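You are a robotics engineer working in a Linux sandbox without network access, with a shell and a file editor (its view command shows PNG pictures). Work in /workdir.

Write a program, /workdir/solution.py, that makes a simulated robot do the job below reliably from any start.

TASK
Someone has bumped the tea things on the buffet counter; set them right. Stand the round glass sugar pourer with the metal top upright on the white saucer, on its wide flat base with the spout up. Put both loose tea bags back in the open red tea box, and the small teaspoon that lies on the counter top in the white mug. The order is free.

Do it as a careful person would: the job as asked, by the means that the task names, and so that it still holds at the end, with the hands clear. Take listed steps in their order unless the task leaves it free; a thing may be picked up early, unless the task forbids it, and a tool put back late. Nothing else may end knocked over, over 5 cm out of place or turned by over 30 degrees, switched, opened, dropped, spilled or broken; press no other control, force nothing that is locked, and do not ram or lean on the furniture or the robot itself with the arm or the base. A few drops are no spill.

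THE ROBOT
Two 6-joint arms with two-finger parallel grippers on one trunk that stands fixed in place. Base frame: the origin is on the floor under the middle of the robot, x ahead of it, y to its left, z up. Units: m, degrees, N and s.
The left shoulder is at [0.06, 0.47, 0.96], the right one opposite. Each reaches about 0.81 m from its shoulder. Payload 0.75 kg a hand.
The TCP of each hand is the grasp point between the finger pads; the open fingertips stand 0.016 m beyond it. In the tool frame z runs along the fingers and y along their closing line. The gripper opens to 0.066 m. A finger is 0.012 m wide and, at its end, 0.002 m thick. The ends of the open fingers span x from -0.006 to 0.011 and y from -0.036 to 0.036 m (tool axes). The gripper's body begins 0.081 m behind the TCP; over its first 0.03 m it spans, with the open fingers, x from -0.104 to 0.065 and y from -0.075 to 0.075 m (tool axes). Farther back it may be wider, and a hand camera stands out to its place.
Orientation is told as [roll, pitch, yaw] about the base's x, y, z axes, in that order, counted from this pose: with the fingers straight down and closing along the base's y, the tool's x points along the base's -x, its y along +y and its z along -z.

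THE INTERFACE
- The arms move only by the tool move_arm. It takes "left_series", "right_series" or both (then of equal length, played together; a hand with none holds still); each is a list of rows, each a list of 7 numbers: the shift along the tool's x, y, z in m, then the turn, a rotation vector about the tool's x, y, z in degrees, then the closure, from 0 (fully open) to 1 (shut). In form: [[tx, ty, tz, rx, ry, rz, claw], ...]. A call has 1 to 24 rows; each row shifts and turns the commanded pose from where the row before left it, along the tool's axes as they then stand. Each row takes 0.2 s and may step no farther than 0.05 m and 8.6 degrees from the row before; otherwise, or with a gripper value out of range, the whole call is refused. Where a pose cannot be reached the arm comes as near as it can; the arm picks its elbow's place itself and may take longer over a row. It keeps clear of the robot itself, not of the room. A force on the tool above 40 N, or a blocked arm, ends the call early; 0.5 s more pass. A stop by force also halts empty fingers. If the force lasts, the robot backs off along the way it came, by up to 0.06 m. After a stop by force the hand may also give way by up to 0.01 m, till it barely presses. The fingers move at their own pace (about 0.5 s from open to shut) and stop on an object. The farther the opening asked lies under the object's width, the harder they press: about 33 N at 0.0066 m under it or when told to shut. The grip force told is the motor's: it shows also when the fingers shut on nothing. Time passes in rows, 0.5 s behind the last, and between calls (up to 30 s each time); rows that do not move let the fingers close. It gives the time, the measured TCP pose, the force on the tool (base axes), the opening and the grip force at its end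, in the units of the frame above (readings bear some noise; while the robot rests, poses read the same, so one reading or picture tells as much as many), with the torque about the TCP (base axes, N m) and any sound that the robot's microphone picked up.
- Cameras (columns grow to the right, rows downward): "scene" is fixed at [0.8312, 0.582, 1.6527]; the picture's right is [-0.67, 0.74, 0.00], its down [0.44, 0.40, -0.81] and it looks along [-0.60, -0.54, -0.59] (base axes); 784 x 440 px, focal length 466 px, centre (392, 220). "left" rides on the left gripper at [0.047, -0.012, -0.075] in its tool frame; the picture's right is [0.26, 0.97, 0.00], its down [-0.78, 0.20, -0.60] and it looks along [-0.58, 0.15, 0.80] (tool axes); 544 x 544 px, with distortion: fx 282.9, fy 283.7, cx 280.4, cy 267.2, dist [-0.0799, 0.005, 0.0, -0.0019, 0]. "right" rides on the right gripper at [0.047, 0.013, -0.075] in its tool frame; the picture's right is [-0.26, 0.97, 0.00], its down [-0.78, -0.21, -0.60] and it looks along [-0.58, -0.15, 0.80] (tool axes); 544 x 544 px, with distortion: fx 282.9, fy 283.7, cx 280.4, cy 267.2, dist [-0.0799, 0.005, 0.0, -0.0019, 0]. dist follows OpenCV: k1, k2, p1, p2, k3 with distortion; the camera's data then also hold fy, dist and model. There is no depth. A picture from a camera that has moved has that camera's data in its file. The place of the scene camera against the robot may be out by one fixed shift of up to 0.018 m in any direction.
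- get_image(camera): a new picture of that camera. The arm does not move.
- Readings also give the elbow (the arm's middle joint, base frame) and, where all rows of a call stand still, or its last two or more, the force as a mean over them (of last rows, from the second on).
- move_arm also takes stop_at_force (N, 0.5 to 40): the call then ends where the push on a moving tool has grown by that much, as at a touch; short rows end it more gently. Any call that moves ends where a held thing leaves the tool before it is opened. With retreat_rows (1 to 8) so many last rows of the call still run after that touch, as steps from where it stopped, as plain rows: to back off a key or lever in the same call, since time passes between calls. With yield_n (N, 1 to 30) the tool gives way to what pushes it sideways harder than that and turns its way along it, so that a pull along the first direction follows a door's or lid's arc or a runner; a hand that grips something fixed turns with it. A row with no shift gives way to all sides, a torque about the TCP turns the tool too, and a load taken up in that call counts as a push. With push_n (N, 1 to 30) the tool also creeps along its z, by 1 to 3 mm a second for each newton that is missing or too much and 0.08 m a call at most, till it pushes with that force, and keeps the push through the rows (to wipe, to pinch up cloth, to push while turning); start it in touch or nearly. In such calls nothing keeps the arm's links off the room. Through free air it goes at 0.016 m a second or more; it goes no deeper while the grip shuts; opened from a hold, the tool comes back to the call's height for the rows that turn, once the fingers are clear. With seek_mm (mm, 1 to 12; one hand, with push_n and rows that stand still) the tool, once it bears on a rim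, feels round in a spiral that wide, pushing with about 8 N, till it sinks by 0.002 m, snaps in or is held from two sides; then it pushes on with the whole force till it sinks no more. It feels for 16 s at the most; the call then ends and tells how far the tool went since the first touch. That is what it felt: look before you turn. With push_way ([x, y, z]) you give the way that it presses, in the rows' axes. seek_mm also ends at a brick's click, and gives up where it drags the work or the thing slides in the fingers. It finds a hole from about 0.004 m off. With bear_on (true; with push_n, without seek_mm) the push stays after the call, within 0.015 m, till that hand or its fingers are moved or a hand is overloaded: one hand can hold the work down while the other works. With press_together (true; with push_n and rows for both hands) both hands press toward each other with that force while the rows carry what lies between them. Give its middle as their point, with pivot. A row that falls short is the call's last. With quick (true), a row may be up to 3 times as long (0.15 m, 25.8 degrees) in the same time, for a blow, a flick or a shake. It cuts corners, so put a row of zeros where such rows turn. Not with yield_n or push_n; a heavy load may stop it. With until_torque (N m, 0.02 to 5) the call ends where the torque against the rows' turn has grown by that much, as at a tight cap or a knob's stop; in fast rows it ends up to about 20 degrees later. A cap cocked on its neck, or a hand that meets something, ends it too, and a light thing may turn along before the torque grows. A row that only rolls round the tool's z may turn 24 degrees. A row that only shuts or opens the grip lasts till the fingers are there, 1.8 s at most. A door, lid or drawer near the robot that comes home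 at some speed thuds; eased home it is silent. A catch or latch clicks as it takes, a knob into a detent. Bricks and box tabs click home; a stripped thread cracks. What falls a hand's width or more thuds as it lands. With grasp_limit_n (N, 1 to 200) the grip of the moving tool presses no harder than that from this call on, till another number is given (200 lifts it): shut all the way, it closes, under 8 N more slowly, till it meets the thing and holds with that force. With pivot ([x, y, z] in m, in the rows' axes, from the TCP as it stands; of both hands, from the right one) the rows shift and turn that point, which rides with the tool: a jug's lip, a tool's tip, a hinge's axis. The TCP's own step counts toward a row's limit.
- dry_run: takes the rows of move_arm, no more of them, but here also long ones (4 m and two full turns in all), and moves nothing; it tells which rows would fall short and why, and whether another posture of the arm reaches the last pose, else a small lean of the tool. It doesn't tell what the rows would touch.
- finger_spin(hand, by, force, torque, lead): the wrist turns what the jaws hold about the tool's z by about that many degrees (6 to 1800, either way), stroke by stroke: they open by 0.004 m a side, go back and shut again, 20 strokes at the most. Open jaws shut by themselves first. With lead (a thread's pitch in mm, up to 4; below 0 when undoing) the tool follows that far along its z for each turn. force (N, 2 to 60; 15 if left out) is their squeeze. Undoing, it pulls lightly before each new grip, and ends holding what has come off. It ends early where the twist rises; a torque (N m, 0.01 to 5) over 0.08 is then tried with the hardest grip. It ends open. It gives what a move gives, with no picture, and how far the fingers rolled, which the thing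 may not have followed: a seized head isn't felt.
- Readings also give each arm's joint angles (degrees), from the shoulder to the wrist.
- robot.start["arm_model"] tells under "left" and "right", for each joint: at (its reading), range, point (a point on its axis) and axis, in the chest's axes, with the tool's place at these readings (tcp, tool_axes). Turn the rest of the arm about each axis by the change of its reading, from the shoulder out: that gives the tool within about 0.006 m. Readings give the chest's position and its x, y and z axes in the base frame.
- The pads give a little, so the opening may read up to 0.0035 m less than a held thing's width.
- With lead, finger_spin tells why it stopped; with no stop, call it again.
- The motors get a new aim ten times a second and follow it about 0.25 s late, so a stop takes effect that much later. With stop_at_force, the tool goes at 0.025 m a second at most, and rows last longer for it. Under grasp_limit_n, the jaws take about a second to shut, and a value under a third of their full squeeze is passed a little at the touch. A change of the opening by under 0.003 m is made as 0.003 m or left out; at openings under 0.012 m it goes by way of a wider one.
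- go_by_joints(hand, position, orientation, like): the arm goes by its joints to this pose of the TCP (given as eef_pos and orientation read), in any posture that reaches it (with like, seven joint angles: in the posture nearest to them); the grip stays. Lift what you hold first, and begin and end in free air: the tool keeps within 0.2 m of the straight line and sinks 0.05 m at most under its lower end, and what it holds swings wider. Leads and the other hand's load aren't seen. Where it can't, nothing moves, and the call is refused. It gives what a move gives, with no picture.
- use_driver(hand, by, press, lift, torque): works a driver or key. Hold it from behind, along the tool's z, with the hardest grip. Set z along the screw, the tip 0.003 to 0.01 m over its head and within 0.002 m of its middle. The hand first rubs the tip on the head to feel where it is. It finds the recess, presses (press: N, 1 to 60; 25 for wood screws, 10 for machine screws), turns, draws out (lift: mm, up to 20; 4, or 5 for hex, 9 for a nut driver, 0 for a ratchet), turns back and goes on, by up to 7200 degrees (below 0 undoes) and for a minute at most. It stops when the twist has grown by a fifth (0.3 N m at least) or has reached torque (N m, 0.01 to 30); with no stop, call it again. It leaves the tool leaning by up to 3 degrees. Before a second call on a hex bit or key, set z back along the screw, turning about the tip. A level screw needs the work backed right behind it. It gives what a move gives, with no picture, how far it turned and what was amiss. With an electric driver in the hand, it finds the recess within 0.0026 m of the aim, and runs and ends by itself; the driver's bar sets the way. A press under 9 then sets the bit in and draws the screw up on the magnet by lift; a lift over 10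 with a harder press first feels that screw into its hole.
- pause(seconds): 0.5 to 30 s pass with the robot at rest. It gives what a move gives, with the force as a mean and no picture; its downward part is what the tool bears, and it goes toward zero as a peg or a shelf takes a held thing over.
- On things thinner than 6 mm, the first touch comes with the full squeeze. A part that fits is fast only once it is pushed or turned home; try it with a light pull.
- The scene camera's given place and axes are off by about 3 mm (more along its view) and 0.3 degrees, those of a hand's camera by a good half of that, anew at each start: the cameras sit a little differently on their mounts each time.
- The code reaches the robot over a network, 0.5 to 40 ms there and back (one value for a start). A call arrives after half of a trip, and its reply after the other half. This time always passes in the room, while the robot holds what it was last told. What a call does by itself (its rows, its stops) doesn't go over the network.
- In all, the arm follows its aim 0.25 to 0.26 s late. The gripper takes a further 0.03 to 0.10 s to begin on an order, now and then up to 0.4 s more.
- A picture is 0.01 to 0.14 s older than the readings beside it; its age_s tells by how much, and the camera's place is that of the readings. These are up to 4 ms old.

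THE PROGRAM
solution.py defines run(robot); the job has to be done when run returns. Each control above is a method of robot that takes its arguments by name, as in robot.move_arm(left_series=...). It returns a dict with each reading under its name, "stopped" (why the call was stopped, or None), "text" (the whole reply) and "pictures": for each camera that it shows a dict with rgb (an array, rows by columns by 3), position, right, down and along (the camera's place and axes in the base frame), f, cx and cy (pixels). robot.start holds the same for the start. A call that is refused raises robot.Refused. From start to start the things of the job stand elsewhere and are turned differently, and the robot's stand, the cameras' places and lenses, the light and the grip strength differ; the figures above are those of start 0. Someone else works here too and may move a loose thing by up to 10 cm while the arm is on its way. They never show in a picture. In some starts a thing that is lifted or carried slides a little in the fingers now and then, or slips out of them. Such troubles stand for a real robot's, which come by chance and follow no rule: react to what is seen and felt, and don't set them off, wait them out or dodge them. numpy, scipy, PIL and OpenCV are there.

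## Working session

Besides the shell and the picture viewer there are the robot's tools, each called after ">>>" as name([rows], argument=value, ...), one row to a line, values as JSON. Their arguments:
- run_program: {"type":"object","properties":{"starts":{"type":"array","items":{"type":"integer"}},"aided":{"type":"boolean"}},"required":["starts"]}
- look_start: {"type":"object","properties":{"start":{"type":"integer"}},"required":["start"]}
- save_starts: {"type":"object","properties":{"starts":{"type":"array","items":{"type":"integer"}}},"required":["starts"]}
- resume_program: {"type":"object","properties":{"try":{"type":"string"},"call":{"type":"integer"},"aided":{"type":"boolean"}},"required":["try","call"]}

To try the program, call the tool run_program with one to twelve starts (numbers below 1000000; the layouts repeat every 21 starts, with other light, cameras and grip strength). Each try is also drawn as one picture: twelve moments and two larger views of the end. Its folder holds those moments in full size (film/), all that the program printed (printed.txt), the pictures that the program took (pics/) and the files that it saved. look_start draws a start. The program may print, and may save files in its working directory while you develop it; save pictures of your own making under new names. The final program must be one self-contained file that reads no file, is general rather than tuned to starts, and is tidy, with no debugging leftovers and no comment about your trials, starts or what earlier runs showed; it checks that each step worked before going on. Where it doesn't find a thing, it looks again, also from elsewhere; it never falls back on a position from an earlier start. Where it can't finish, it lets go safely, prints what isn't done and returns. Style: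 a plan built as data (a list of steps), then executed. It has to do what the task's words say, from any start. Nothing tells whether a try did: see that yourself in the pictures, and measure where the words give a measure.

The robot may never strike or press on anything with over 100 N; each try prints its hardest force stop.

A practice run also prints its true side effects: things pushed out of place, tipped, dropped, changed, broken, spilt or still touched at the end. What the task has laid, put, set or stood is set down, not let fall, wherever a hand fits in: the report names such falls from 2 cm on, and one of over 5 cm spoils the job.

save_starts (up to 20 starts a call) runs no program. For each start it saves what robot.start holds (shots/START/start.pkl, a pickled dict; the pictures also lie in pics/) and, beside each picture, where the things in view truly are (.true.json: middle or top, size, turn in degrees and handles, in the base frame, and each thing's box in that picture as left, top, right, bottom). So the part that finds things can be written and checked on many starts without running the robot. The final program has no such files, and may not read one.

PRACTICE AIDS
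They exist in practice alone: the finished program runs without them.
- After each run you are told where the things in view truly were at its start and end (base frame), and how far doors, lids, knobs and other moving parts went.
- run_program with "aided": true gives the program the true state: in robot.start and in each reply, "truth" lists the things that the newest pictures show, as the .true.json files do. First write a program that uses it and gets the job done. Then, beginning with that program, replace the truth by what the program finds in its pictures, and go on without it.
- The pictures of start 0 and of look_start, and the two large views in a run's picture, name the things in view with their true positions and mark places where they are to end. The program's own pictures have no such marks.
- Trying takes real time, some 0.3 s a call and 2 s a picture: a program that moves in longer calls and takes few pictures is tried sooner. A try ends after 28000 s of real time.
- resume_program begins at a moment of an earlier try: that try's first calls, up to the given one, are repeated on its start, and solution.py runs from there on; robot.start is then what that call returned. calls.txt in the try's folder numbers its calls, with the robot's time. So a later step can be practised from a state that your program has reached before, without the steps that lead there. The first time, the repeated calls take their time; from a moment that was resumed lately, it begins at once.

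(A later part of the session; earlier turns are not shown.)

```bash
cd /workdir && cat src/60_job.py
```

```text
# ---------------------------------------------------------------- the job

class Goal(NamedTuple):
    """What a step is to bring about, and how that is seen."""
    target: str
    reached: callable       # World's test, given the thing, the target and some views
    sights: np.ndarray      # the points to look at for it, in the target's frame
    slope: float            # how steeply to look down at them


class Step(NamedTuple):
    text: str
    thing: str
    ways: tuple
    goal: Goal
    play: float = None      # for a finishing touch: how far off the target's middle the thing may be left


IN_BOX = Goal("tea box", World.bag_is_in, np.r_[elements(rectangle(0.064, 0.025, BOX_HEIGHT), 0.025)[0],
                                                elements(rectangle(0.1, 0.07, 0), 0.05)[0]], 90)
IN_MUG = Goal("mug", World.spoon_is_in, np.r_[ring(0.05, 0.13, 10), ring(0.02, 0.02, 10)], 90)
ON_SAUCER = Goal("saucer", World.pourer_is_on, np.r_[ring(0.06, 0.02, 10), ring(0.03, 0.14, 10)], 45)

PLAN = [
    Step("put the first tea bag in the tea box", "first tea bag", (BagToBox, BagToBoxByItsEnds), IN_BOX),
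    Step("put the second tea bag in the tea box", "second tea bag", (BagToBox, BagToBoxByItsEnds), IN_BOX),
    Step("put the teaspoon in the mug", "teaspoon", (SpoonToMug,), IN_MUG),
    Step("stand the sugar pourer on the saucer", "sugar pourer", (PourerToSaucer,), ON_SAUCER),
    Step("centre the sugar pourer on the saucer", "sugar pourer", (PourerToWell,), ON_SAUCER, play=0.0045),
]
# Places of the right hand for the survey, with its lean and roll; the left hand's are their mirror image.
SURVEY = (((0.42, -0.38, 1.15), 40, -150), ((0.50, -0.20, 1.15), 25, -150), ((0.38, -0.12, 1.15), 20, -70),
          ((0.32, -0.16, 1.15), 5, 30), ((0.25, -0.18, 1.16), 50, 130), ((0.40, 0.0, 1.18), 45, 150),
          ((0.50, -0.20, 1.15), 30, 150))
TRIES = 6           # for each step
FAULTS = (Trouble, ValueError, cv2.error)


class Job:
    def __init__(self, robot):
        self.arms = {side: Arm(robot, side) for side in ("left", "right")}
        self.calibration = Calibration({side: arm.chain for side, arm in self.arms.items()})
        self.calibrated = False
        self.world = World()
        self.tries = {step.text: 0 for step in PLAN}

    # ---- looking

    def look(self, arm, load=None):
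        view = arm.look(load)
        view.pose = self.calibration.camera(view)[0]
        return view

    def look_round(self, variation):
        """Pictures of the whole counter from both hands."""
        views = []
        for arm, mirror in ((self.arms["left"], -1), (self.arms["right"], 1)):
            arm.synchronise()
            arm.set_opening(FULL_OPENING)
            for place, lean, roll in SURVEY:
                place = np.add(place, np.multiply(variation, (0.02, -0.04, 0.01))) * [1, mirror, 1]
                goal = arm.chain.solve(arm.leaning(place, lean, roll * mirror * (1 - 0.15 * variation)))
                arm.follow(np.linspace(arm.joints, goal, 11)[1:], still=3)
                views.append(self.look(arm))
            arm.follow(np.linspace(arm.joints, arm.home + arm.offsets, 11)[1:])
        return views

    def calibrate(self, views):
        """Learn the arms' errors from the pictures: by their features first, then also by the things in them."""
        for view in views:
            self.calibration.add(view)
        matches = self.calibration.solve()
        note('matches',matches)  #dbg
        if min(matches.values()) < 60:
            raise Trouble("the hand cameras' pictures do not match")
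        for _ in range(2):
            found = [thing for thing in self.world.things.values() if thing.shape is not SPOON
                     and self.world.find(thing, views, None if thing.pose is None else 0.01)]
            marks = [landmark(thing.shape, thing.pose, views) for thing in found]
            self.calibration.landmarks = [mark for mark in marks if len(mark[1]) > 1]
            self.calibration.solve()
        for side, arm in self.arms.items():
            arm.offsets = self.calibration.joint_offsets(side)
            note(side,arm.offsets,self.calibration.errors[side][6:9]*1000)  #dbg
        self.calibrated = True

    def survey(self, variation):
        """Look over the counter: where the things are, and whether what was done still holds."""
        self.park()
        views = self.look_round(variation)
        try:
            if not self.calibrated:
                self.calibrate(views)
            self.world.update(views)
        finally:
            for view in views:
                view.cache.clear()

    def look_at(self, arm, space, points, near, load=None, **options):
        goal = viewpoint(arm, space, points, near, load, **options)
        arm.follow(*route(arm, space, goal, load), still=3, speed=1 if load is None else 0.6)
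        return self.look(arm, load)

    def locate(self, arm, space, thing, near, load=None, **options):
        """Have a fresh look at a thing, and at its surroundings if it isn't there; tells whether it has stayed."""
        before = thing.pose
        views = [self.look_at(arm, space, thing.outline(), near, load, **options)]
        shifts = list(ring(0.07, 0.0, 3)[:3])
        while not self.world.find(thing, views, 0.12):
            if not shifts:
                thing.doubts.append(before.p)
                raise Trouble(f"the {thing.name} is not where it was")
            shift = shifts.pop()
            points = before.p + shift + ring(0.07, thing.shape.level, 16)
            views.append(self.look_at(arm, space, points, near.moved(shift + 0.04 * UP), load, **options))
        if thing.shape is POURER:
            # One picture tells poorly where the lying pourer is along its length, so that is left to a survey.
            if thing.pose.gap(before)[0] > 0.02:
                raise Trouble(f"the {thing.name} has been moved")
            thing.pose = thing.pose @ LEVEL.moved(UP * thing.pose.local(before.p))
        if load is None:
            self.world.watch_neighbours(thing, views[-1])
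        distance, angle = thing.pose.gap(before)
        return distance < 0.008 and angle < 6

    def confirm(self, arm, thing, load=None):
        """Whether a thing is still in its place, as far as the hand sees it from where it is."""
        view = self.look(arm, load)
        if load is None:
            self.world.watch_neighbours(thing, view)
        if view.share(thing.outline()) < 0.18:
            note('  confirm',thing.name,'out of sight')  #dbg
            return True
        find = nearby(thing.shape, thing.pose, [view], 0.002)
        note('  confirm',thing.name,find.score,np.array(find.pose.gap(thing.pose)))  #dbg
        return find.score > thing.shape.enough * 0.65 and find.pose.gap(thing.pose)[0] < 0.005

    def check(self, step, arm):
        """Whether a step has worked, by a look at its target and, in doubt, another from elsewhere."""
        thing, target = self.world.things[step.thing], self.world.things[step.goal.target]
        space, sights = self.world.space(), target.pose.apply(step.goal.sights)
        arm.set_opening(FULL_OPENING)
        for near in (arm.tool, arm.leaning(arm.tool.p, 20, np.clip(arm.joints[5], -140, 140))):
            view = self.look_at(arm, space, sights, near, slope=step.goal.slope)
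            note('  check view',unit(view.pose.p-sights.mean(0)).round(2),round(np.linalg.norm(view.pose.p-sights.mean(0)),2),view.sees(view.project(sights)).mean())  #dbg
            if step.goal.reached(self.world, thing, target, [view]):
                return True
        return False

    # ---- moving a thing

    def choose(self, step, *without):
        """The cheapest transfer for a step, if need be as if some other things were gone."""
        thing, target = self.world.things[step.thing], self.world.things[step.goal.target]
        for missing in (thing, target):
            if missing.pose is None:
                raise Trouble(f"the {missing.name} is not to be seen")
        space, middle, transfers = self.world.space(thing, *without), (thing.pose.p + target.pose.p) / 2, []
        arms = sorted(self.arms.values(), key=lambda arm: np.linalg.norm(middle - arm.chain.shoulder))
        for arm, way in itertools.product(arms, step.ways):
            transfers.append(way(arm, thing, target, REGRIP + 6 * len(thing.faults)).plan(space))
            note(' plan',arm.side,way.__name__,round(transfers[-1].cost,1),np.array(transfers[-1].grip).round(3),len(without))  #dbg
            if transfers[-1].cost < EASY:
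                break
        best = min(transfers, key=lambda transfer: transfer.cost); t,op,c=best.grips(*best.grip); note('  gripgap',round(1000*hand_gaps(space,t,op).min(),1),best.arm.chain.solve(t).round())  #dbg
        return min(transfers, key=lambda transfer: transfer.cost)

    def bring(self, arm, space, goal, load=None):
        arm.follow(*route(arm, space, arm.chain.solve(goal), load), speed=0.7 if load is None else 0.5, still=2)
        arm.settle(goal, 0.0025)

    def approach(self, transfer):
        """Bring the open hand over a thing; tells whether that is still there to be taken as planned."""
        arm, thing = transfer.arm, transfer.thing
        space = self.world.space() if thing.shape is UPRIGHT_POURER else self.world.space(thing)
        for wary in (True, False):
            arm.set_opening(FULL_OPENING)
            if not self.locate(arm, space, thing, transfer.grip_pose(0.06)):
                return False
            arm.set_opening(transfer.grips(*transfer.grip)[1])
            self.bring(arm, space, transfer.grip_pose(transfer.hover))
            if not wary or self.confirm(arm, thing):
                return True

    def take(self, transfer, deeper):
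        """Go down to a thing, grip it and lift it; tells whether the fingers caught it."""
        arm, thing = transfer.arm, transfer.thing
        overhang = 0.005 - self.world.corner.local(transfer.grip_pose().apply(PAD))[:2].min()
        height = transfer.clearance - deeper - np.clip(overhang / 4, 0, 0.008)
        arm.go_through(transfer.grip_pose(0.012), speed=0.25)
        arm.settle(transfer.grip_pose(0.012))
        arm.go_through(transfer.grip_pose(height), speed=0.12)
        note('  down',((arm.tool.p-transfer.grip_pose().p)*1000).round(1),arm.force,int(arm.joints[2]))  #dbg
        if transfer.height() > 0.0055:
            thing.bad_grips.append(transfer.grip_pose())
            raise Trouble(f"something holds the hand up over the {thing.name}")
        if transfer.height() > transfer.clearance + 0.0012:
            height -= transfer.height() - transfer.clearance - 0.0005
            arm.go_through(transfer.grip_pose(height), speed=0.1)
        transfer.close(height)
        note('  shut',arm.opening,arm.reply[arm.side+'_finger_force'],((arm.tool.p-transfer.grip_pose().p)*1000).round(1))  #dbg
        if not transfer.holding():
            self.let_go(transfer)
            return False
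        transfer.lift(self.world.space(thing))
        spy('lifted',transfer)  #dbg
        transfer.feel()
        return True

    def set_down(self, transfer, release):
        """Lower the thing to a pose of the hand, let go and rise."""
        arm = transfer.arm
        transfer.prepare()
        arm.go_through(release.moved(-transfer.sink * UP), speed=0.2)
        note('  set',((arm.tool.p-release.p)*1000).round(1),arm.opening,arm.force)  #dbg
        spy('set',transfer,self.look(arm))  #dbg
        transfer.feel()
        transfer.thing.pose, transfer.hold = release @ transfer.hold, None
        arm.set_opening(transfer.let_go, still=4)
        arm.rise(0.07)

    def carry(self, transfer):
        """Bring the thing over its target, which gets a fresh look on the way."""
        arm, target, wary = transfer.arm, transfer.target, True
        for _ in range(4):
            space, load = self.world.space(transfer.thing), transfer.load()
            cost = transfer.plan_release(space)
            note('  release',round(cost,1),transfer.release.round(3),'el',int(arm.chain.solve(transfer.release_pose())[2]))  #dbg
            if cost > transfer.regrip + 1:
                raise Trouble(f"the {transfer.thing.name} needs another grip")
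            if self.locate(arm, space, target, transfer.release_pose(transfer.entry), load, freedom=transfer.freedom):
                self.bring(arm, space, transfer.release_pose(transfer.entry), load)
                spy('above',transfer)  #dbg
                transfer.feel()
                if not wary or self.confirm(arm, target, load):
                    return
                wary = False
        raise Trouble(f"the {target.name} does not stay in its place")

    def let_go(self, transfer):
        """Open the fingers and draw them back."""
        arm, transfer.hold = transfer.arm, None
        arm.set_opening(max(transfer.let_go, arm.opening), still=3)
        arm.rise(0.05, way_in(arm.tool))

    def back_off(self, transfer):
        """Put down what the hand holds, on a free place or else right below it, and get clear."""
        arm = transfer.arm
        if transfer.rest is not None and transfer.hold is not None:
            transfer.thing.pose = None
            arm.shut(transfer.force)
        for _ in range(3):
            if transfer.rest is not None and transfer.holding():
                with contextlib.suppress(Trouble):
                    space = self.world.space(transfer.thing)
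                    place = transfer.free_place(space)
                    note('  free place',(place@transfer.hold).p,transfer.rest.p,np.array((place@transfer.hold).gap(transfer.rest)))  #dbg
                    self.bring(arm, space, place.moved(0.03 * UP), transfer.load())
                    self.set_down(transfer, place)
        if transfer.rest is not None and transfer.holding():
            with contextlib.suppress(Trouble):
                arm.go_through(arm.tool.moved(UP * (COUNTER - arm.tool.apply(transfer.load())[:, 2].min())), speed=0.1)
        with contextlib.suppress(Trouble):
            self.let_go(transfer)

    def perform(self, step, transfer):
        """Do a step, planning anew when its thing has been moved or missed."""
        thing, misses = transfer.thing, 0
        for _ in range(7):
            if transfer.cost > HOPELESS + 12 * len(thing.faults):
                raise Trouble(f"no hand gets at the {thing.name}")
            self.park(but=transfer.arm)
            try:
                if not self.approach(transfer):
                    transfer = self.choose(step)
                    continue
                if not self.take(transfer, 0.0015 * misses):
                    misses += 1
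                    if misses == 3:
                        break
                    transfer = self.choose(step)
                    continue
                if transfer.carried:
                    self.carry(transfer)
                self.set_down(transfer, transfer.release_pose())
            except FAULTS as fault:
                note('TROUBLE',fault,len(transfer.arm.robot.log))  #dbg
                lost_over_target = transfer.over_target()
                self.back_off(transfer)
                if not lost_over_target or thing.pose is not None:
                    raise
            thing.done = self.check(step, transfer.arm)
            spy('after',transfer)  #dbg
            if not thing.done:
                raise Trouble(f"the {thing.name} is not seen at the {step.goal.target}")
            return
        thing.doubts.append(thing.pose.p)
        thing.bad_grips.append(transfer.grip_pose())
        raise Trouble(f"the fingers do not catch the {thing.name}")

    def park(self, but=None):
        for arm in self.arms.values():
            if arm is not but and np.abs(arm.reading - arm.home).max() > 10:
                home = arm.home + arm.offsets
                arm.follow(*([[home]] if self.world.corner is None else route(arm, self.world.space(), home)))

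    # ---- the plan

    def due(self, step):
        """Whether a step is still to be done. Of a finishing touch a little less is asked after each try."""
        thing, target = self.world.things[step.thing], self.world.things[step.goal.target]
        if step.play is None:
            return not thing.done
        return thing.done and thing.distance(target) > step.play + 0.0035 * self.tries[step.text]

    def pending(self, steps):
        """Those of some steps that are due and worth another try."""
        return [step for step in steps if self.due(step) and self.tries[step.text] < TRIES]

    def work(self, plan):
        """Do the due steps in their order, till one fails. Things that are hemmed in or fail often come last."""
        steps = sorted(plan, key=lambda step: len(self.world.things[step.thing].faults) // 2)
        put_off = set()
        while steps:
            step = steps.pop(0)
            if not self.pending([step]):
                continue
            note(step.text,len(self.arms['left'].robot.log))  #dbg
            others = [self.world.things[other.thing] for other in self.pending(steps)]
            try:
                transfer = self.choose(step)
                if (others and step.thing not in put_off and transfer.cost > 2 * EASY
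                        and self.choose(step, *others).cost < transfer.cost - 5):
                    put_off.add(step.thing)
                    steps.append(step)
                    continue
                self.perform(step, transfer)
            except FAULTS as fault:
                note('FAULT',fault)  #dbg
                if not isinstance(fault,Trouble): import traceback; note(traceback.format_exc())  #dbg
                print(f"A try to {step.text} was given up: {fault}.")
                self.world.things[step.thing].faults.append(fault)
                steps.clear()
            self.tries[step.text] += 1


def run(robot):
    job = Job(robot)
    failed_surveys = []
    for count in range(TRIES * len(PLAN)):
        try:
            job.survey(count % 2)
        except FAULTS as fault:
            note('FAULT survey',fault)  #dbg
            if not isinstance(fault,Trouble): import traceback; note(traceback.format_exc())  #dbg
            failed_surveys.append(fault)
            if len(failed_surveys) < 3:
                continue
            break
        if not job.pending(PLAN):
            break
        job.work(PLAN)
    with contextlib.suppress(*FAULTS):
        job.park()
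    for step in filter(job.due, PLAN):
        reasons = job.world.things[step.thing].faults or failed_surveys or ["it did not hold"]
        print(f"Not done: {step.text} ({reasons[-1]}).")
```

```bash
cd /workdir && cat src/55_plan.py src/58_world.py src/40_shapes.py
```

```text
# ---------------------------------------------------------------- planning

def block(low, high, spacing=0.009):
    """Points on the faces of a box, but for the one at its lowest z."""
    axes = [np.linspace(a, b, 1 + math.ceil((b - a) / spacing)) for a, b in zip(low, high)]
    points = np.stack(np.meshgrid(*axes), -1).reshape(-1, 3)
    return points[(points == low)[:, :2].any(1) | (points == high).any(1)]


PALM = np.concatenate([block((-0.026, -0.076, -0.1), (0.026, 0.076, -0.074)),            # rail
                       block((0.04, -0.027, -0.099), (0.067, 0.027, -0.07), 0.01),       # camera
                       block((-0.127, -0.026, -0.155), (-0.055, 0.026, -0.098), 0.015),  # bracket
                       *(ring(0.04, z, 12) for z in (-0.125, -0.155, -0.185, -0.215, -0.24))])
FINGER_SKIN = np.concatenate([FINGER_PARTS[0][:4] + (FINGER_PARTS[0][4:] - FINGER_PARTS[0][:4]) * share
                              for share in np.linspace(0, 1.125, 10)])
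FINGER_SKIN = np.r_[FINGER_SKIN, np.linspace(FINGER_SKIN[9::4], FINGER_SKIN[11::4], 5)[1:-1].reshape(-1, 3)]
PAD = np.array([0.002, 0.0, FINGERTIP])
FREE = (50, 75, 50)     # how far a hand may yaw, tilt and cant for a look


def fingers(opening):
    """Points on both fingers, for one opening or an array of them."""
    finger = FINGER_SKIN + np.multiply.outer(opening, [0, 0.5, 0])[..., None, :]
    return np.concatenate([finger, finger * [1, -1, 1]], -2)


def hand_gaps(space, tools, opening, load=None):
    """How far the points of the hand, and of a load given in its axes, are from touching anything."""
    palm = tools.apply(PALM)
    gaps = [np.minimum(space.gaps(palm), palm[..., 2] - COUNTER) - 0.004, space.gaps(tools.apply(fingers(opening)))]
    return np.concatenate(gaps + ([] if load is None else [space.gaps(tools.apply(load))]), -1)


def crowding(gaps):
    """A cost that is about 15 at a touch and fades within 15 mm."""
    nearness = np.exp(-np.maximum(gaps, -0.006) / 0.005)
    return 12 * nearness.max(-1) + 0.5 * np.maximum(nearness - 0.5, 0).sum(-1)


def strain(arm, q, stretch=7):
    """A cost for joints near their limits and for a stretched elbow; 40 or more beyond the limits."""
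    beyond = arm.beyond_limits(q)
    return (np.where(beyond > 0, 40 + 3 * beyond, (np.maximum(beyond + 10, 0) / 5) ** 2)
            + (np.clip(STRETCHED - q[..., 2], 0, 32) / stretch) ** 2 + (np.clip(30 - q[..., 4], 0, 20) / 20) ** 2)


def cheapest(cost, bounds, start=None, rounds=45):
    """The least value of a cost function of arrays within bounds, and where it is."""
    if start is not None:
        start = np.clip(start, *np.transpose(bounds))
        start += (np.mean(bounds, 1) - start) * 1e-6
    result = optimize.differential_evolution(cost, bounds, x0=start, maxiter=rounds, popsize=12, tol=0.003, seed=0,
                                             recombination=0.85, polish=False, vectorized=True, updating="deferred")
    return result.fun, result.x


def way_in(tools):
    """The upward direction that lies square to the fingers' closing line."""
    across = tools.R[..., 1]
    return unit(UP - across * across[..., 2:])


def route(arm, space, goal, load=None):
    """Paths of joints to a goal: the shoulder lifts the hand as far as it takes to pass over everything."""
    best = None
    for first, last in itertools.product((0, 3, 7, 13, 22, 34), repeat=2):
        stops = [arm.joints, arm.joints - [0, first, 0, 0, 0, 0], goal - [0, last, 0, 0, 0, 0], goal]
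        gaps = hand_gaps(space, arm.chain.pose(np.linspace(stops[1], stops[2], 25)), arm.opening, load)
        cost = crowding(gaps - 0.014).max() + (first + last) / 15
        if best is None or cost < best[0]:
            best = cost, gaps.min(), stops
    _, gap, stops = best
    if gap<.012: note('  route gap',gap,'lift',(stops[0]-stops[1])[1],(stops[3]-stops[2])[1])  #dbg
    if gap < 0:
        raise Trouble(f"the {arm.side} arm has no clear way")
    return [np.linspace(a, b, 13)[1:] for a, b in zip(stops, stops[1:]) if a is not b and np.any(a != b)]


def viewpoint(arm, space, points, near, load=None, freedom=FREE, slope=90):
    """Joints for a clear look at some points, down a slope, with the hand near a pose and turning within freedom."""
    eye = arm.eye(load)

    def poses(x, y, z, yaw, tilt, cant):
        return Pose(near.p + np.stack([x, y, z], -1), rot_z(yaw) @ near.R @ rot_y(tilt) @ rot_x(cant))

    def cost(numbers):
        tools = poses(*numbers)
        rays = (tools @ arm.mount).p[:, None] - points
        hidden = np.any([space.gaps(points + unit(rays) * reach) < 0 for reach in (0.02, 0.04, 0.07, 0.1)], 0)
        seen = eye.sees(eye.project(tools.local(points))) & ~hidden
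        ray = rays.mean(1)
        return (20 * (1 - seen.mean(1)) + (np.linalg.norm(ray, axis=1) / 0.16) ** 2
                + 10 * (1 - np.cos(np.arcsin(unit(ray)[:, 2]) - np.radians(slope)))
                + ((numbers.T / [0.1, 0.1, 0.2, *np.maximum(freedom, 40)]) ** 2).sum(1)
                + strain(arm, arm.chain.solve(tools)) + crowding(hand_gaps(space, tools, arm.opening, load) - 0.012)
                + (0 if load is None else 5 * space.risk(tools.apply(load).mean(1))))

    bounds = [(-0.13, 0.13), (-0.13, 0.13), (0, 0.16)] + [(-angle, angle) for angle in freedom]
    value, numbers = cheapest(cost, bounds, rounds=40)
    if value>9: note('  viewpoint',value,numbers)  #dbg
    if value > 50:
        raise Trouble(f"the {arm.side} arm has no place to look from")
    return arm.chain.solve(poses(*numbers))
# ---------------------------------------------------------------- knowing where things are

THINGS = (("saucer", SAUCER), ("mug", MUG), ("tea box", BOX), ("sugar pourer", POURER, UPRIGHT_POURER),
          ("first tea bag", BAG), ("second tea bag", BAG), ("teaspoon", SPOON))
WORKSPACE = (0.2, -0.5), (0.78, 0.5)


class World:
    """The things of the job, the counter and what else stands on it."""

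    def __init__(self):
        self.things = {name: Thing(name, *shapes) for name, *shapes in THINGS}
        self.corner = None
        self.clutter = np.zeros(GROUND.shape[:2])
        self.fixtures = self.clutter    # the clutter as it was when no thing was missing

    def placed(self, *without):
        return [thing for thing in self.things.values() if thing.pose is not None and thing not in without]

    def heights(self, base, *without):
        return np.max([base] + [thing.heights() for thing in self.placed(*without)], 0)

    def space(self, *without):
        return Space(self.heights(self.clutter, *without), self.clutter, self.corner)

    def fits(self, shape, find, others, views):
        """Whether a thing can be where it seems to be: in sight, on the counter, and not where something else is."""
        trial = Thing("", shape, pose=find.pose)
        heights = others if find.score > 1.6 * shape.enough else np.maximum(others, self.fixtures)
        covered = heights[trial.heights() > 0] > COUNTER
        seen = np.any([view.sees(view.project(trial.outline())) for view in views], 0)
        on_counter = self.corner is None or self.corner.local(trial.pose.p)[:2].min() > 0
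        return covered.mean() < 0.4 and seen.mean() > 0.75 and on_counter

    def sightings(self, thing, shape, views, low, high, least=1.0):
        """Good fits of a thing in a shape: on the counter within a rectangle, or on the saucer."""
        saucer = self.things["saucer"]
        places = [((low, high, 10 if shape is SPOON else 6, COUNTER), [thing])]
        if saucer.pose is not None and shape.edges not in (saucer_edges, mug_edges, box_edges):
            middle = saucer.pose.p[:2]
            places.append(((middle - 0.06, middle + 0.06, 2, COUNTER + SAUCER_WELL), [thing, saucer]))
        for place, without in places:
            others = self.heights(0 * self.clutter, *without)
            for find in search(shape, views, *place):
                if find.score > least * shape.enough and self.fits(shape, find, others, views):
                    yield find
        if thing.pose is not None and shape is thing.shape and thing.pose.p[2] < COUNTER + shape.rest.p[2] + 0.02:
            again = nearby(shape, thing.pose, views)
            if again.score > shape.enough * (0.75 if again.pose.gap(thing.pose)[0] < 0.005 else 1):
                yield again._replace(score=1.3 * again.score)

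    def find(self, thing, views, reach=None, least=1.0):
        """Look for a thing in some views, within reach of its last place or anywhere; tells whether it is there."""
        low, high = WORKSPACE if reach is None else (thing.pose.p[:2] - reach, thing.pose.p[:2] + reach)
        best = 0, None, None
        for shape in thing.shapes if reach is None else [thing.shape]:
            for find in self.sightings(thing, shape, views, low, high, least) if best[0] < 1.2 else ():
                doubts = sum(np.linalg.norm(find.pose.p - place) < 0.015 for place in thing.doubts)
                best = max(best, (find.score / shape.enough * 0.7 ** doubts, shape, find.pose), key=lambda fit: fit[0])
        merit, shape, pose = best
        note('  find',thing.name,round(merit,2),'' if not merit else (pose.p.round(3),int(bearing(pose.R[:,2 if shape is POURER else 0]))),'' if not merit or thing.pose is None else np.array(pose.gap(thing.pose)))  #dbg
        if merit:
            stayed = reach is not None and pose.gap(thing.pose)[1] < 1
            thing.shape, thing.pose = shape, with_ear(pose, views) if shape is MUG and not stayed else pose
        return merit > 0

    def update(self, views):
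        """Find the things and the free space anew, and see what is done. Things in the box or mug needn't show."""
        spoon, mug, pourer = (self.things[name] for name in ("teaspoon", "mug", "sugar pourer"))
        for thing in sorted(self.things.values(), key=lambda thing: thing.done and thing.shape is BAG):
            if thing is not spoon and not self.find(thing, views, least=1.0 if thing.done else 0.72):
                thing.pose = None
            if thing.shape is BAG and thing.pose is not None:
                thing.done = False
        if not self.placed():
            raise Trouble("none of the things is to be seen")
        pourer.done = self.pourer_stands()
        spoon.done = spoon.done or bool(spoon.faults) and mug.pose is not None and self.spoon_is_in(spoon, mug, views)
        self.corner = counter_corner(views, self.placed())
        self.clutter = clutter_heights(views, self.placed(), self.corner)
        if all(thing.done or thing.pose is not None for thing in self.things.values() if thing is not spoon):
            self.fixtures = self.clutter
        if spoon.done: self.find(Thing('ghost spoon',SPOON),views,least=0.3)  #dbg
        if self.find(spoon, views, least=1.0 if spoon.done else 0.85):
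            spoon.done = False
        elif not spoon.done:
            spoon.pose = None

    def watch_neighbours(self, thing, view):
        """On the first way to a thing, raise Trouble if a close view misses a bulky one beside it."""
        for other in () if thing.faults else self.placed(thing):
            ray = view.pose.p - other.outline().mean(0)
            in_sight = np.linalg.norm(ray) < 0.25 and ray[2] > 0.06 and view.share(other.outline()) > 0.25
            if in_sight and other.shape.level > 0.01:
                note('  neighbour',other.name,round(nearby(other.shape, other.pose, [view], 0.002).score/other.shape.enough,2),round(view.share(other.outline()),2),ray.round(2))  #dbg
                if nearby(other.shape, other.pose, [view], 0.002).score < 0.35 * other.shape.enough:
                    raise Trouble(f"the {other.name} is not where it was")

    def bag_is_in(self, bag, box, views):
        """A bag sinks out of sight in the box: it counts as inside if the box stands and no bag lies beside it."""
        bag.pose = None
        if not self.find(box, views, 0.03):
            return False
        return not any(self.sightings(bag, BAG, views, box.pose.p[:2] - 0.13, box.pose.p[:2] + 0.13))

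    def spoon_is_in(self, spoon, mug, views):
        """Whether a view from close above the mug shows the spoon in it."""
        self.find(mug, views, 0.03)
        rim = mug.pose.apply(ring(0.04, MUG_HEIGHT))
        for view in views:
            ray = view.pose.p - rim.mean(0)
            if view.share(rim) > 0.7 and np.linalg.norm(ray) < 0.3 and unit(ray)[2] > 0.5:
                find = spoon_in(nearby(MUG, mug.pose, [view]).pose, view)
                note('  spoon in mug',find.score)  #dbg
                if find.score > 0.016:
                    spoon.pose = find.pose
                    return True
        return False

    def pourer_is_on(self, pourer, saucer, views):
        pourer.shape, pourer.pose = UPRIGHT_POURER, UPRIGHT_POURER.rest.moved(saucer.pose.p + UP * SAUCER_WELL)
        self.find(saucer, views, 0.03)
        return self.find(pourer, views, 0.05) and self.pourer_stands()

    def pourer_stands(self):
        """Whether the pourer was last seen standing on the saucer, well inside its rim."""
        pourer, saucer = self.things["sugar pourer"], self.things["saucer"]
        if pourer.shape is not UPRIGHT_POURER or pourer.pose is None or saucer.pose is None:
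            return False
        note('  stands',(pourer.pose.p-saucer.pose.p)*1000)  #dbg
        return pourer.distance(saucer) < 0.025
# ---------------------------------------------------------------- shapes of the things

COUNTER = 0.9
LEVEL = Pose(np.zeros(3), np.eye(3))
SAUCER_RADIUS, SAUCER_WELL = 0.075, 0.007
MUG_HEIGHT, MUG_FLOOR = 0.095, 0.007
BOX_HEIGHT, BOX_FLOOR = 0.078, 0.012
POURER_END = 0.0675
MUG_EAR = np.array([[0.044, 0, 0.075], [0.056, 0, 0.077], [0.066, 0, 0.07], [0.071, 0, 0.056]])
SPOON_BACK = np.array([[-0.07, 0, 0.0015], [-0.03, 0, 0.005], [0.024, 0, 0.012]])
SPOON_HANDLE = np.array([[0.024, 0.002, 0.013], [-0.07, 0.005, 0.001], [-0.07, -0.005, 0.001], [0.024, -0.002, 0.013]])


class Edge(NamedTuple):
    """A line on a thing with more of a tone on its left (sign 1), on its right (-1) or on either side (0)."""
    line: np.ndarray
    tone: tuple
    sign: int
    weight: float = 1.0


def ring(radius, z, count=32):
    angles = np.linspace(0, 2 * np.pi, count + 1)
    return np.c_[radius * np.cos(angles), radius * np.sin(angles), np.full(count + 1, z)]


def rectangle(half_x, half_y, z):
    return np.array([[half_x * i, half_y * j, z] for i, j in ((1, 1), (-1, 1), (-1, -1), (1, -1), (1, 1))])


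def elements(line, spacing):
    """Middles and steps of short equal pieces of a line."""
    length = np.r_[0, np.cumsum(np.linalg.norm(np.diff(line, axis=0), axis=1))]
    marks = np.linspace(0, length[-1], max(1, round(length[-1] / spacing)) + 1)
    ends = np.array([np.interp(marks, length, axis) for axis in line.T]).T
    return (ends[1:] + ends[:-1]) / 2, np.diff(ends, axis=0)


def skin(*lines):
    """Points that cover the surface between each line and the next."""
    hoops = [a + (b - a) * share for a, b in zip(lines, lines[1:])
             for share in np.linspace(0, 1, 2 + int(np.linalg.norm(b - a, axis=1).max() / 0.002))]
    return np.concatenate([elements(hoop, 0.002)[0] for hoop in hoops])


def silhouette(eye, *lines):
    """The outline, counter-clockwise, of the convex hull of some lines as seen from a place."""
    corners = np.concatenate(lines)
    back = unit(eye - corners.mean(0))
    right = unit(np.cross(np.eye(3)[np.abs(back).argmin()], back))
    local = (corners - eye) @ np.array([right, np.cross(back, right), -back]).T
    hull = cv2.convexHull((local[:, :2] / local[:, 2:]).astype(np.float32), returnPoints=False).ravel()
    return corners[np.r_[hull, hull[0]]]


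def saucer_edges(eye):
    rim = ring(0.0753, 0.0204)
    return [Edge(rim, PALE, 1), Edge(rim, BRIGHT, 1)]


def mug_edges(eye):
    rim = ring(0.04, MUG_HEIGHT)
    return [Edge(ring(0.036, MUG_HEIGHT), BRIGHT, -1, 2.0), Edge(rim, BRIGHT, 1),
            Edge(silhouette(eye, rim, ring(0.038, 0.003)), PALE, 1)]


def ear_edges(eye):
    """The two sides of the top of the mug's handle."""
    side = 0.0065 * unit(np.cross(eye - MUG_EAR, np.gradient(MUG_EAR, axis=0)))
    return [Edge(line, *look) for line in (MUG_EAR - side, (MUG_EAR + side)[::-1])
            for look in ((PALE, 1), (BRIGHT, 1, 0.5), (BRIGHT, 0))]


def box_edges(eye):
    rim = rectangle(0.0635, 0.025, BOX_HEIGHT)
    outline = silhouette(eye, rim, rectangle(0.066, 0.0327, 0.035), rectangle(0.066, 0.0327, 0))
    walls = [outline[k:k + 2] for k in range(len(outline) - 1) if outline[k:k + 2, 2].min() < BOX_HEIGHT]
    return [Edge(rim, PALE, 1, 2.0), Edge(outline, BRIGHT, -1)] + [Edge(wall, PALE, -1) for wall in walls]


def bag_edges(eye):
    outer, inner = rectangle(0.028, 0.022, 0.0063), rectangle(0.0215, 0.0155, 0.008)
    return [Edge(outer, PALE, 1), Edge(outer, BRIGHT, 1), Edge(inner, PALE, -1), Edge(inner, BRIGHT, -1)]


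def spoon_bowl(size, z, count=16):
    return ring(size, z, count) * [0.0225, 0.0145, 1] + [0.0475, 0, 0]


def spoon_edges(eye):
    return [Edge(line, *look) for line in (spoon_bowl(1.08, 0.008), SPOON_HANDLE)
            for look in ((BRIGHT, -1), (PALE, 1), (BRIGHT, 0))]


def sugar_and_cap(eye):
    return (silhouette(eye, ring(0.0293, -0.0615), ring(0.0265, 0.021)),
            silhouette(eye, ring(0.026, 0.049), ring(0.026, 0.06), ring(0.012, POURER_END)))


def pourer_edges(eye):
    sugar, cap = sugar_and_cap(eye)
    return [Edge(sugar, PALE, 1), Edge(sugar, BRIGHT, 1), Edge(cap, BRIGHT, 0, 0.5), Edge(cap, PALE, 0, 0.5)]


def upright_pourer_edges(eye):
    sugar, cap = sugar_and_cap(eye)
    return [Edge(cap, BRIGHT, 0), Edge(cap, BRIGHT, -1, 0.4), Edge(cap, PALE, 0, 0.5),
            Edge(sugar, BRIGHT, 0, 0.4), Edge(sugar, PALE, 0, 0.4)]


class Shape(NamedTuple):
    """How a thing looks and rests."""
    edges: callable     # its lines, given the camera's place in its axes
    parts: tuple        # surface points of its nearly convex parts
    rest: Pose          # its pose when it rests at the origin
    symmetry: int       # the turn after which it looks the same; 0 if round
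    level: float        # the height of its clearest edges
    grain: float        # the size of its details
    enough: float       # the least match that counts as seeing it


SAUCER = Shape(saucer_edges, (skin(ring(0, SAUCER_WELL), ring(0.034, SAUCER_WELL), ring(SAUCER_RADIUS, 0.02)),),
               LEVEL, 0, 0.02, 0.004, 0.3)
MUG = Shape(mug_edges, (skin(ring(0.036, MUG_HEIGHT), ring(0.04, MUG_HEIGHT), ring(0.039, 0)),
                        skin(*(np.r_[MUG_EAR * 1.08, [[0.04, 0, 0.02]]] + [0, y, 0] for y in (-0.007, 0.007)))),
            LEVEL, 0, MUG_HEIGHT, 0.003, 0.24)
BOX = Shape(box_edges, (skin(rectangle(0.0635, 0.025, BOX_HEIGHT), rectangle(0.069, 0.033, BOX_HEIGHT),
                             rectangle(0.069, 0.033, 0)),),
            LEVEL, 180, BOX_HEIGHT, 0.004, 0.22)
BAG = Shape(bag_edges, (skin(rectangle(0.006, 0, 0.01), rectangle(0.028, 0.022, 0.008), rectangle(0.028, 0.022, 0)),),
            LEVEL, 180, 0.008, 0.002, 0.25)
SPOON = Shape(spoon_edges, (skin(SPOON_BACK + [0, 0.004, 0], SPOON_BACK - [0, 0.004, 0]),
                            skin(spoon_bowl(0, 0), spoon_bowl(1, 0.012))),
              LEVEL, 360, 0.007, 0.003, 0.15)
POURER = Shape(pourer_edges, (skin(ring(0, -POURER_END), ring(0.034, -POURER_END), ring(0.029, 0.02), ring(0.026, 0.05),
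                                   ring(0.026, 0.061), ring(0, 0.07)),),
               Pose(UP * 0.031, rot_y(93)), 360, 0.035, 0.005, 0.24)
UPRIGHT_POURER = Shape(upright_pourer_edges, POURER.parts, LEVEL.moved(UP * POURER_END), 0, 0.125, 0.003, 0.16)
```

```bash
cd /workdir && python3 x9.py 21 | tail -120; cat x9.py
```

```text
024 2102 108 cant -0 tilt 32 f1 al -32 side -1.8 z 3.0 pop 0.4 w 6.6 t 0 0 open w6.6 z0.981 moved 16 t70
025 3158 91 cant -0 tilt 22 f1 al -31 side 0.9 z 3.6 pop 0.1 w 6.8 t 0 0 open w6.8 z0.978 moved 16 t66
031 7357 95 cant 0 tilt 21 f1 al -33 side 1.1 z 1.7 pop 1.1 w 7.0 t 0 0 open w7.0 z0.980 moved 19 t68
028 5258 90 cant 0 tilt 23 f1 al -30 side -2.3 z 4.2 pop 1.0 w 6.6 t 0 1 open w6.6 z0.981 moved 18 t68
027 4215 92 cant 0 tilt 30 f1 al -30 side 1.1 z 3.7 pop 0.1 w 7.0 t 0 0 open w6.7 z0.979 moved 16 t68
022 1058 100 cant -0 tilt 25 f0 al -27 side -0.3 z 3.7 pop 0.4 w 6.8 t 0 0 open w6.8 z0.982 moved 19 t66
022 1070 273 cant -0 tilt -24 f1 al -42 side -1.0 z 6.7 pop -0.0 w 7.0 t 0 0 LOST +16 moved 108
022 1070 200 cant -0 tilt -24 f1 al -41 side 1.6 z 4.9 pop 0.5 w 7.0 t 0 1 open w7.0 z0.907 moved 1 t0
027 4213 156 cant 0 tilt 21 f1 al -33 side -4.9 z 0.1 pop 0.2 w 0.0 t 8 8 LOST +1 moved 0
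027 4213 247 cant -0 tilt 24 f0 al -28 side 0.7 z 3.8 pop 1.3 w 0.0 t 8 8 LOST +1 moved 0
024 2107 96 cant -0 tilt 20 f1 al -29 side 2.5 z 3.3 pop -0.0 w 6.7 t 18 18 open w6.5 z0.975 moved 15 t65
027 4213 91 cant -0 tilt 24 f0 al -27 side 2.5 z 3.7 pop -0.0 w 6.8 t 0 0 LOST +3 moved 41
023 2113 88 cant -1 tilt 30 f1 al -32 side -2.2 z 4.3 pop 0.0 w 7.0 t 0 0 open w6.7 z0.976 moved 13 t72
027 4213 259 cant -1 tilt 26 f0 al -26 side 1.9 z 3.2 pop -0.1 w 0.0 t 8 8 LOST +1 moved 0
024 2111 93 cant -1 tilt 44 f0 al -32 side 2.1 z 6.6 pop 0.3 w 7.0 t 0 0 open w7.0 z0.982 moved 17 t69
025 3153 131 cant 1 tilt 36 f1 al -39 side -0.3 z 4.6 pop 0.1 w 7.5 t 0 1 open w7.5 z0.975 moved 14 t69
024 2106 170 cant -1 tilt 26 f0 al -30 side 2.8 z 4.4 pop 0.4 w 1.2 t 13 88 open w1.4 z0.984 moved 19 t99
027 4213 272 cant -1 tilt 26 f0 al -26 side 1.3 z 0.7 pop -0.1 w 6.7 t 8 6 open w6.5 z0.983 moved 16 t66
023 2115 87 cant -1 tilt 29 f1 al -32 side -1.1 z 3.9 pop -0.2 w 6.9 t 0 1 open w6.9 z0.975 moved 16 t64
027 4213 142 cant -1 tilt 21 f1 al -32 side -2.8 z 2.3 pop -0.3 w 0.0 t 8 8 LOST +1 moved 0
024 2104 92 cant -1 tilt -10 f1 al -34 side 1.3 z 3.1 pop 0.0 w 6.8 t 0 1 open w6.8 z0.981 moved 14 t64
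023 2102 199 cant 1 tilt 41 f0 al -44 side -2.3 z 4.6 pop 0.3 w 7.8 t 0 0 open w7.4 z0.986 moved 16 t77
025 3166 142 cant 2 tilt -13 f1 al -18 side -1.2 z 3.1 pop -0.4 w 5.9 t 176 177 open w5.9 z1.001 moved 26 t81
028 5255 169 cant -2 tilt 36 f1 al -39 side -3.4 z 3.8 pop -0.1 w 7.4 t 0 4 open w7.4 z0.981 moved 14 t70
027 4209 103 cant -2 tilt -32 f1 al 10 side 2.3 z 5.6 pop 0.5 w 4.6 t 18 7 open w4.3 z0.993 moved 26 t79
023 2110 97 cant 2 tilt 30 f0 al -32 side 0.0 z 4.8 pop 0.0 w 7.2 t 0 0 open w7.2 z0.982 moved 16 t69
027 4220 139 cant 2 tilt -27 f1 al -46 side -3.2 z 3.1 pop 0.1 w 7.2 t 5 5 open w7.2 z0.990 moved 35 t60
022 1055 168 cant -3 tilt 35 f1 al -38 side -2.2 z 5.2 pop -0.2 w 7.1 t 0 0 open w7.1 z0.980 moved 14 t68
025 3159 105 cant -3 tilt -34 f1 al 12 side 3.8 z 6.0 pop 0.3 w 4.4 t 18 6 open w4.1 z0.910 moved 3 t0
022 1067 275 cant -3 tilt -13 f1 al -48 side 1.4 z 4.5 pop -0.2 w 7.3 t 0 0 open w7.6 z0.974 moved 11 t66
025 3155 153 cant 3 tilt 39 f0 al -34 side -2.7 z 6.3 pop -0.1 w 7.0 t 0 0 open w7.0 z0.984 moved 17 t71
024 1070 130 cant 3 tilt -27 f1 al -47 side -3.1 z 4.0 pop 0.0 w 7.0 t 5 5 open w7.0 z0.985 moved 25 t70
022 1059 185 cant 3 tilt 14 f0 al -38 side -0.2 z 3.6 pop -0.3 w 1.2 t 13 83 open w1.2 z0.912 moved 7 t13
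031 7351 91 cant -3 tilt 27 f0 al -29 side 0.3 z 4.0 pop -0.1 w 7.0 t 0 0 open w6.6 z0.983 moved 20 t70
025 3151 90 cant -3 tilt 26 f0 al -32 side 1.1 z 3.5 pop 0.1 w 7.1 t 0 0 open w7.1 z0.978 moved 17 t68
023 2101 96 cant -3 tilt 27 f0 al -28 side -0.3 z 4.5 pop -0.1 w 6.7 t 0 0 open w6.5 z0.984 moved 20 t68
022 1059 90 cant -3 tilt -28 f1 al 14 side 3.4 z 5.1 pop 0.1 w 4.2 t 18 8 open w4.2 z0.910 moved 3 t5
027 4210 91 cant 3 tilt 24 f0 al -31 side -1.4 z 3.8 pop -0.1 w 7.0 t 0 1 open w6.4 z0.986 moved 19 t72
028 5270 132 cant 3 tilt -25 f1 al -47 side -1.2 z 4.4 pop 0.1 w 7.6 t 0 1 open w7.6 z0.989 moved 27 t68
022 1070 134 cant 3 tilt -27 f1 al -45 side -3.4 z 4.7 pop 0.1 w 7.0 t 5 5 open w7.0 z0.909 moved 2 t0
022 1064 155 cant -4 tilt -14 f1 al -49 side 1.2 z 3.7 pop 0.7 w 7.2 t 18 21 open w1.0 z0.944 moved 43 t13
025 3159 161 cant -4 tilt -4 f1 al -41 side 2.1 z 3.3 pop -0.0 w 7.4 t 0 2 open w7.4 z0.975 moved 12 t65
028 5269 147 cant 5 tilt 7 f0 al -41 side 0.8 z 3.2 pop 0.0 w 7.4 t 18 16 open w7.4 z0.977 moved 13 t67
025 3166 87 cant 6 tilt 4 f0 al -40 side 1.6 z 3.7 pop 0.0 w 7.3 t 0 2 LOST +3 moved 18
022 1064 140 cant 7 tilt -19 f1 al -49 side -1.8 z 4.7 pop 0.7 w 1.8 t 18 85 open w1.8 z0.911 moved 11 t18
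031 7369 145 cant 7 tilt 7 f0 al -36 side -1.0 z 3.2 pop 0.2 w 1.6 t 13 79 open w1.6 z0.975 moved 10 t98
031 7358 132 cant 8 tilt 39 f0 al -41 side 2.0 z 6.0 pop -0.0 w 7.3 t 5 5 open w7.3 z0.982 moved 16 t69
024 2106 104 cant 8 tilt -7 f1 al -39 side 1.7 z 2.8 pop 0.2 w 6.7 t 0 5 LOST +2 moved 2
028 5262 92 cant -9 tilt -5 f1 al -40 side 1.0 z 4.0 pop -0.4 w 7.0 t 0 3 open w7.0 z0.976 moved 10 t65
031 7362 98 cant -9 tilt -5 f1 al -41 side 2.1 z 2.8 pop -0.3 w 7.2 t 0 1 open w7.0 z0.978 moved 11 t67
022 1064 333 cant -9 tilt -7 f1 al -26 side 0.2 z 3.2 pop 0.0 w 6.2 t 5 5 open w6.2 z0.986 moved 21 t60
024 2112 91 cant -9 tilt -6 f1 al -41 side 2.1 z 3.4 pop -0.4 w 7.2 t 0 3 open w7.2 z0.975 moved 11 t66
022 1059 172 cant 9 tilt 13 f0 al -41 side -0.6 z 4.6 pop 3.2 w 2.0 t 13 44 open w2.0 z0.909 moved 4 t13
025 3150 88 cant -10 tilt 9 f1 al -33 side -0.1 z 2.4 pop -0.3 w 6.8 t 0 0 open w6.4 z0.978 moved 17 t63
024 2118 99 cant 11 tilt 16 f1 al -37 side 1.8 z 3.8 pop -0.0 w 6.8 t 0 0 open w6.8 z0.976 moved 14 t69
028 5269 90 cant -11 tilt -14 f1 al -47 side -2.4 z 5.1 pop 6.2 w 1.2 t 0 74 open w1.2 z0.913 moved 17 t18
031 7368 92 cant 11 tilt 17 f1 al -33 side 0.7 z 4.8 pop -0.4 w 6.8 t 0 0 open w6.8 z0.977 moved 15 t70
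023 2119 96 cant -11 tilt -12 f1 al -41 side 0.1 z 4.5 pop 8.4 w 0.0 t 0 41 LOST +1 moved 0
028 5268 89 cant 11 tilt 16 f1 al -37 side 1.3 z 4.3 pop 0.2 w 7.0 t 0 0 open w7.0 z0.977 moved 16 t69
031 7369 85 cant -12 tilt -12 f1 al -42 side 2.5 z 4.7 pop 5.2 w 1.6 t 0 74 open w1.6 z0.913 moved 11 t13
027 4217 111 cant 12 tilt -15 f1 al -45 side -3.0 z 5.2 pop -0.1 w 1.1 t 18 79 open w1.1 z0.978 moved 14 t98
027 4219 93 cant -12 tilt -13 f1 al -42 side 2.8 z 5.0 pop 0.5 w 7.3 t 18 17 open w7.3 z0.982 moved 39 t63
028 5259 92 cant 13 tilt 15 f1 al 0 side 2.0 z 2.9 pop -0.2 w 5.0 t 13 7 open w5.0 z0.987 moved 18 t65
031 7359 90 cant 13 tilt 15 f1 al 1 side -0.1 z 4.9 pop -0.3 w 4.8 t 5 5 open w4.8 z0.984 moved 15 t66
028 5264 87 cant -13 tilt -12 f1 al -35 side -0.3 z 5.3 pop 0.2 w 6.6 t 0 0 LOST +2 moved 14
031 7364 90 cant -13 tilt -11 f1 al -33 side -1.9 z 6.4 pop 2.5 w 1.5 t 0 74 open w1.5 z0.916 moved 1035 t172
022 1059 292 cant -13 tilt -28 f1 al -22 side 2.6 z 6.4 pop -0.7 w 6.0 t 18 18 open w6.0 z0.997 moved 32 t60
022 1064 91 cant -13 tilt -13 f1 al -32 side 0.1 z 5.0 pop -0.0 w 6.6 t 0 0 open w1.4 z0.946 moved 49 t18
027 4214 99 cant -13 tilt -12 f1 al -31 side -0.0 z 4.8 pop -0.4 w 1.4 t 0 73 open w1.4 z0.988 moved 22 t59
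022 1059 273 cant 13 tilt 12 f0 al -19 side 2.7 z 4.7 pop -0.9 w 1.6 t 13 72 open w1.6 z0.911 moved 6 t18
028 5264 139 cant -14 tilt -7 f1 al -38 side 1.0 z 4.8 pop -0.7 w 1.4 t 13 73 open w1.4 z0.980 moved 13 t98
022 1059 149 cant -14 tilt 9 f1 al -45 side 0.3 z 4.6 pop 3.3 w 4.0 t 13 13 LOST +1 moved 0
023 2119 111 cant -14 tilt -13 f1 al -36 side -2.9 z 5.0 pop 0.0 w 1.4 t 13 73 open w1.4 z0.987 moved 37 t121
025 3164 101 cant -14 tilt -13 f1 al -33 side -0.3 z 4.9 pop 0.9 w 6.5 t 0 0 open w1.5 z0.983 moved 16 t99
exec(open('lib.py').read())
np.set_printoptions(precision=1)
rows=[]
for run in sorted(d.split('/')[-2] for d in glob.glob('runs/0[23]*/log.pkl')):
    if int(run[:3])<int(sys.argv[1]): continue
    try: log,tool,F=frame(run)
    except Exception: continue
    last=log[0][2]; sp=None; cur=None; claw={'left':0,'right':0}
    for i,(n,k,r) in enumerate(log):
        prev,sp0=last,sp
        if 'left_eef_pos' in r: last=r
        for t in r.get('truth') or []:
            if t['name']=='teaspoon': sp=t
        if n!='move_arm' or sp0 is None: continue
        s='left' if 'left_series' in k else 'right'; c0=claw[s]; claw[s]=k[s+'_series'][-1][6]; w=last[s+'_gripper_width']
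        if claw[s]==1 and .78<c0<.82:
            P=tool(prev,s); S=F@Pose(np.array(sp0['centre']),rot_z(sp0.get('yaw',0))); pad=S.local(P.apply(PAD))*1000
            cur=dict(run=run[:3]+' '+run[9:],call=i,cant=np.degrees(np.arcsin(P.R[2,1])),tilt=np.degrees(np.arcsin(P.R[:,2]@S.R[:,0])),flip=int(P.R[:,0]@S.R[:,0]>0),along=pad[0],side=pad[1]*np.sign(P.R[:,1]@S.R[:,1])*np.sign(P.R[2,1]),z=(P.apply(PAD)[2]-COUNTER)*1000,pop=(tool(last,s).p-P.p)[2]*1000,w=w*1000,t0=sp0.get('tilt'),t=sp.get('tilt'),end='?'); rows.append(cur)
        elif cur and cur['end']=='?':
            if claw[s]<1: cur['end']=f"open w{prev[s+'_gripper_width']*1000:.1f} z{sp0['centre'][2]:.3f} moved {np.linalg.norm(np.subtract(sp['centre'],sp0['centre']))*1000:.0f} t{sp.get('tilt')}"
            elif w<.0004: cur['end']=f"LOST +{i-cur['call']} moved {np.linalg.norm(np.subtract(sp['centre'],sp0['centre'])[:2])*1000:.0f}"
for c in sorted(rows,key=lambda c:abs(c['cant'])): print(c['run'],c['call'],'cant %.0f tilt %.0f f%d al %.0f side %.1f z %.1f pop %.1f w %.1f'%tuple(c[k] for k in('cant','tilt','flip','along','side','z','pop','w')),'t',c['t0'],c['t'],c['end'])
```

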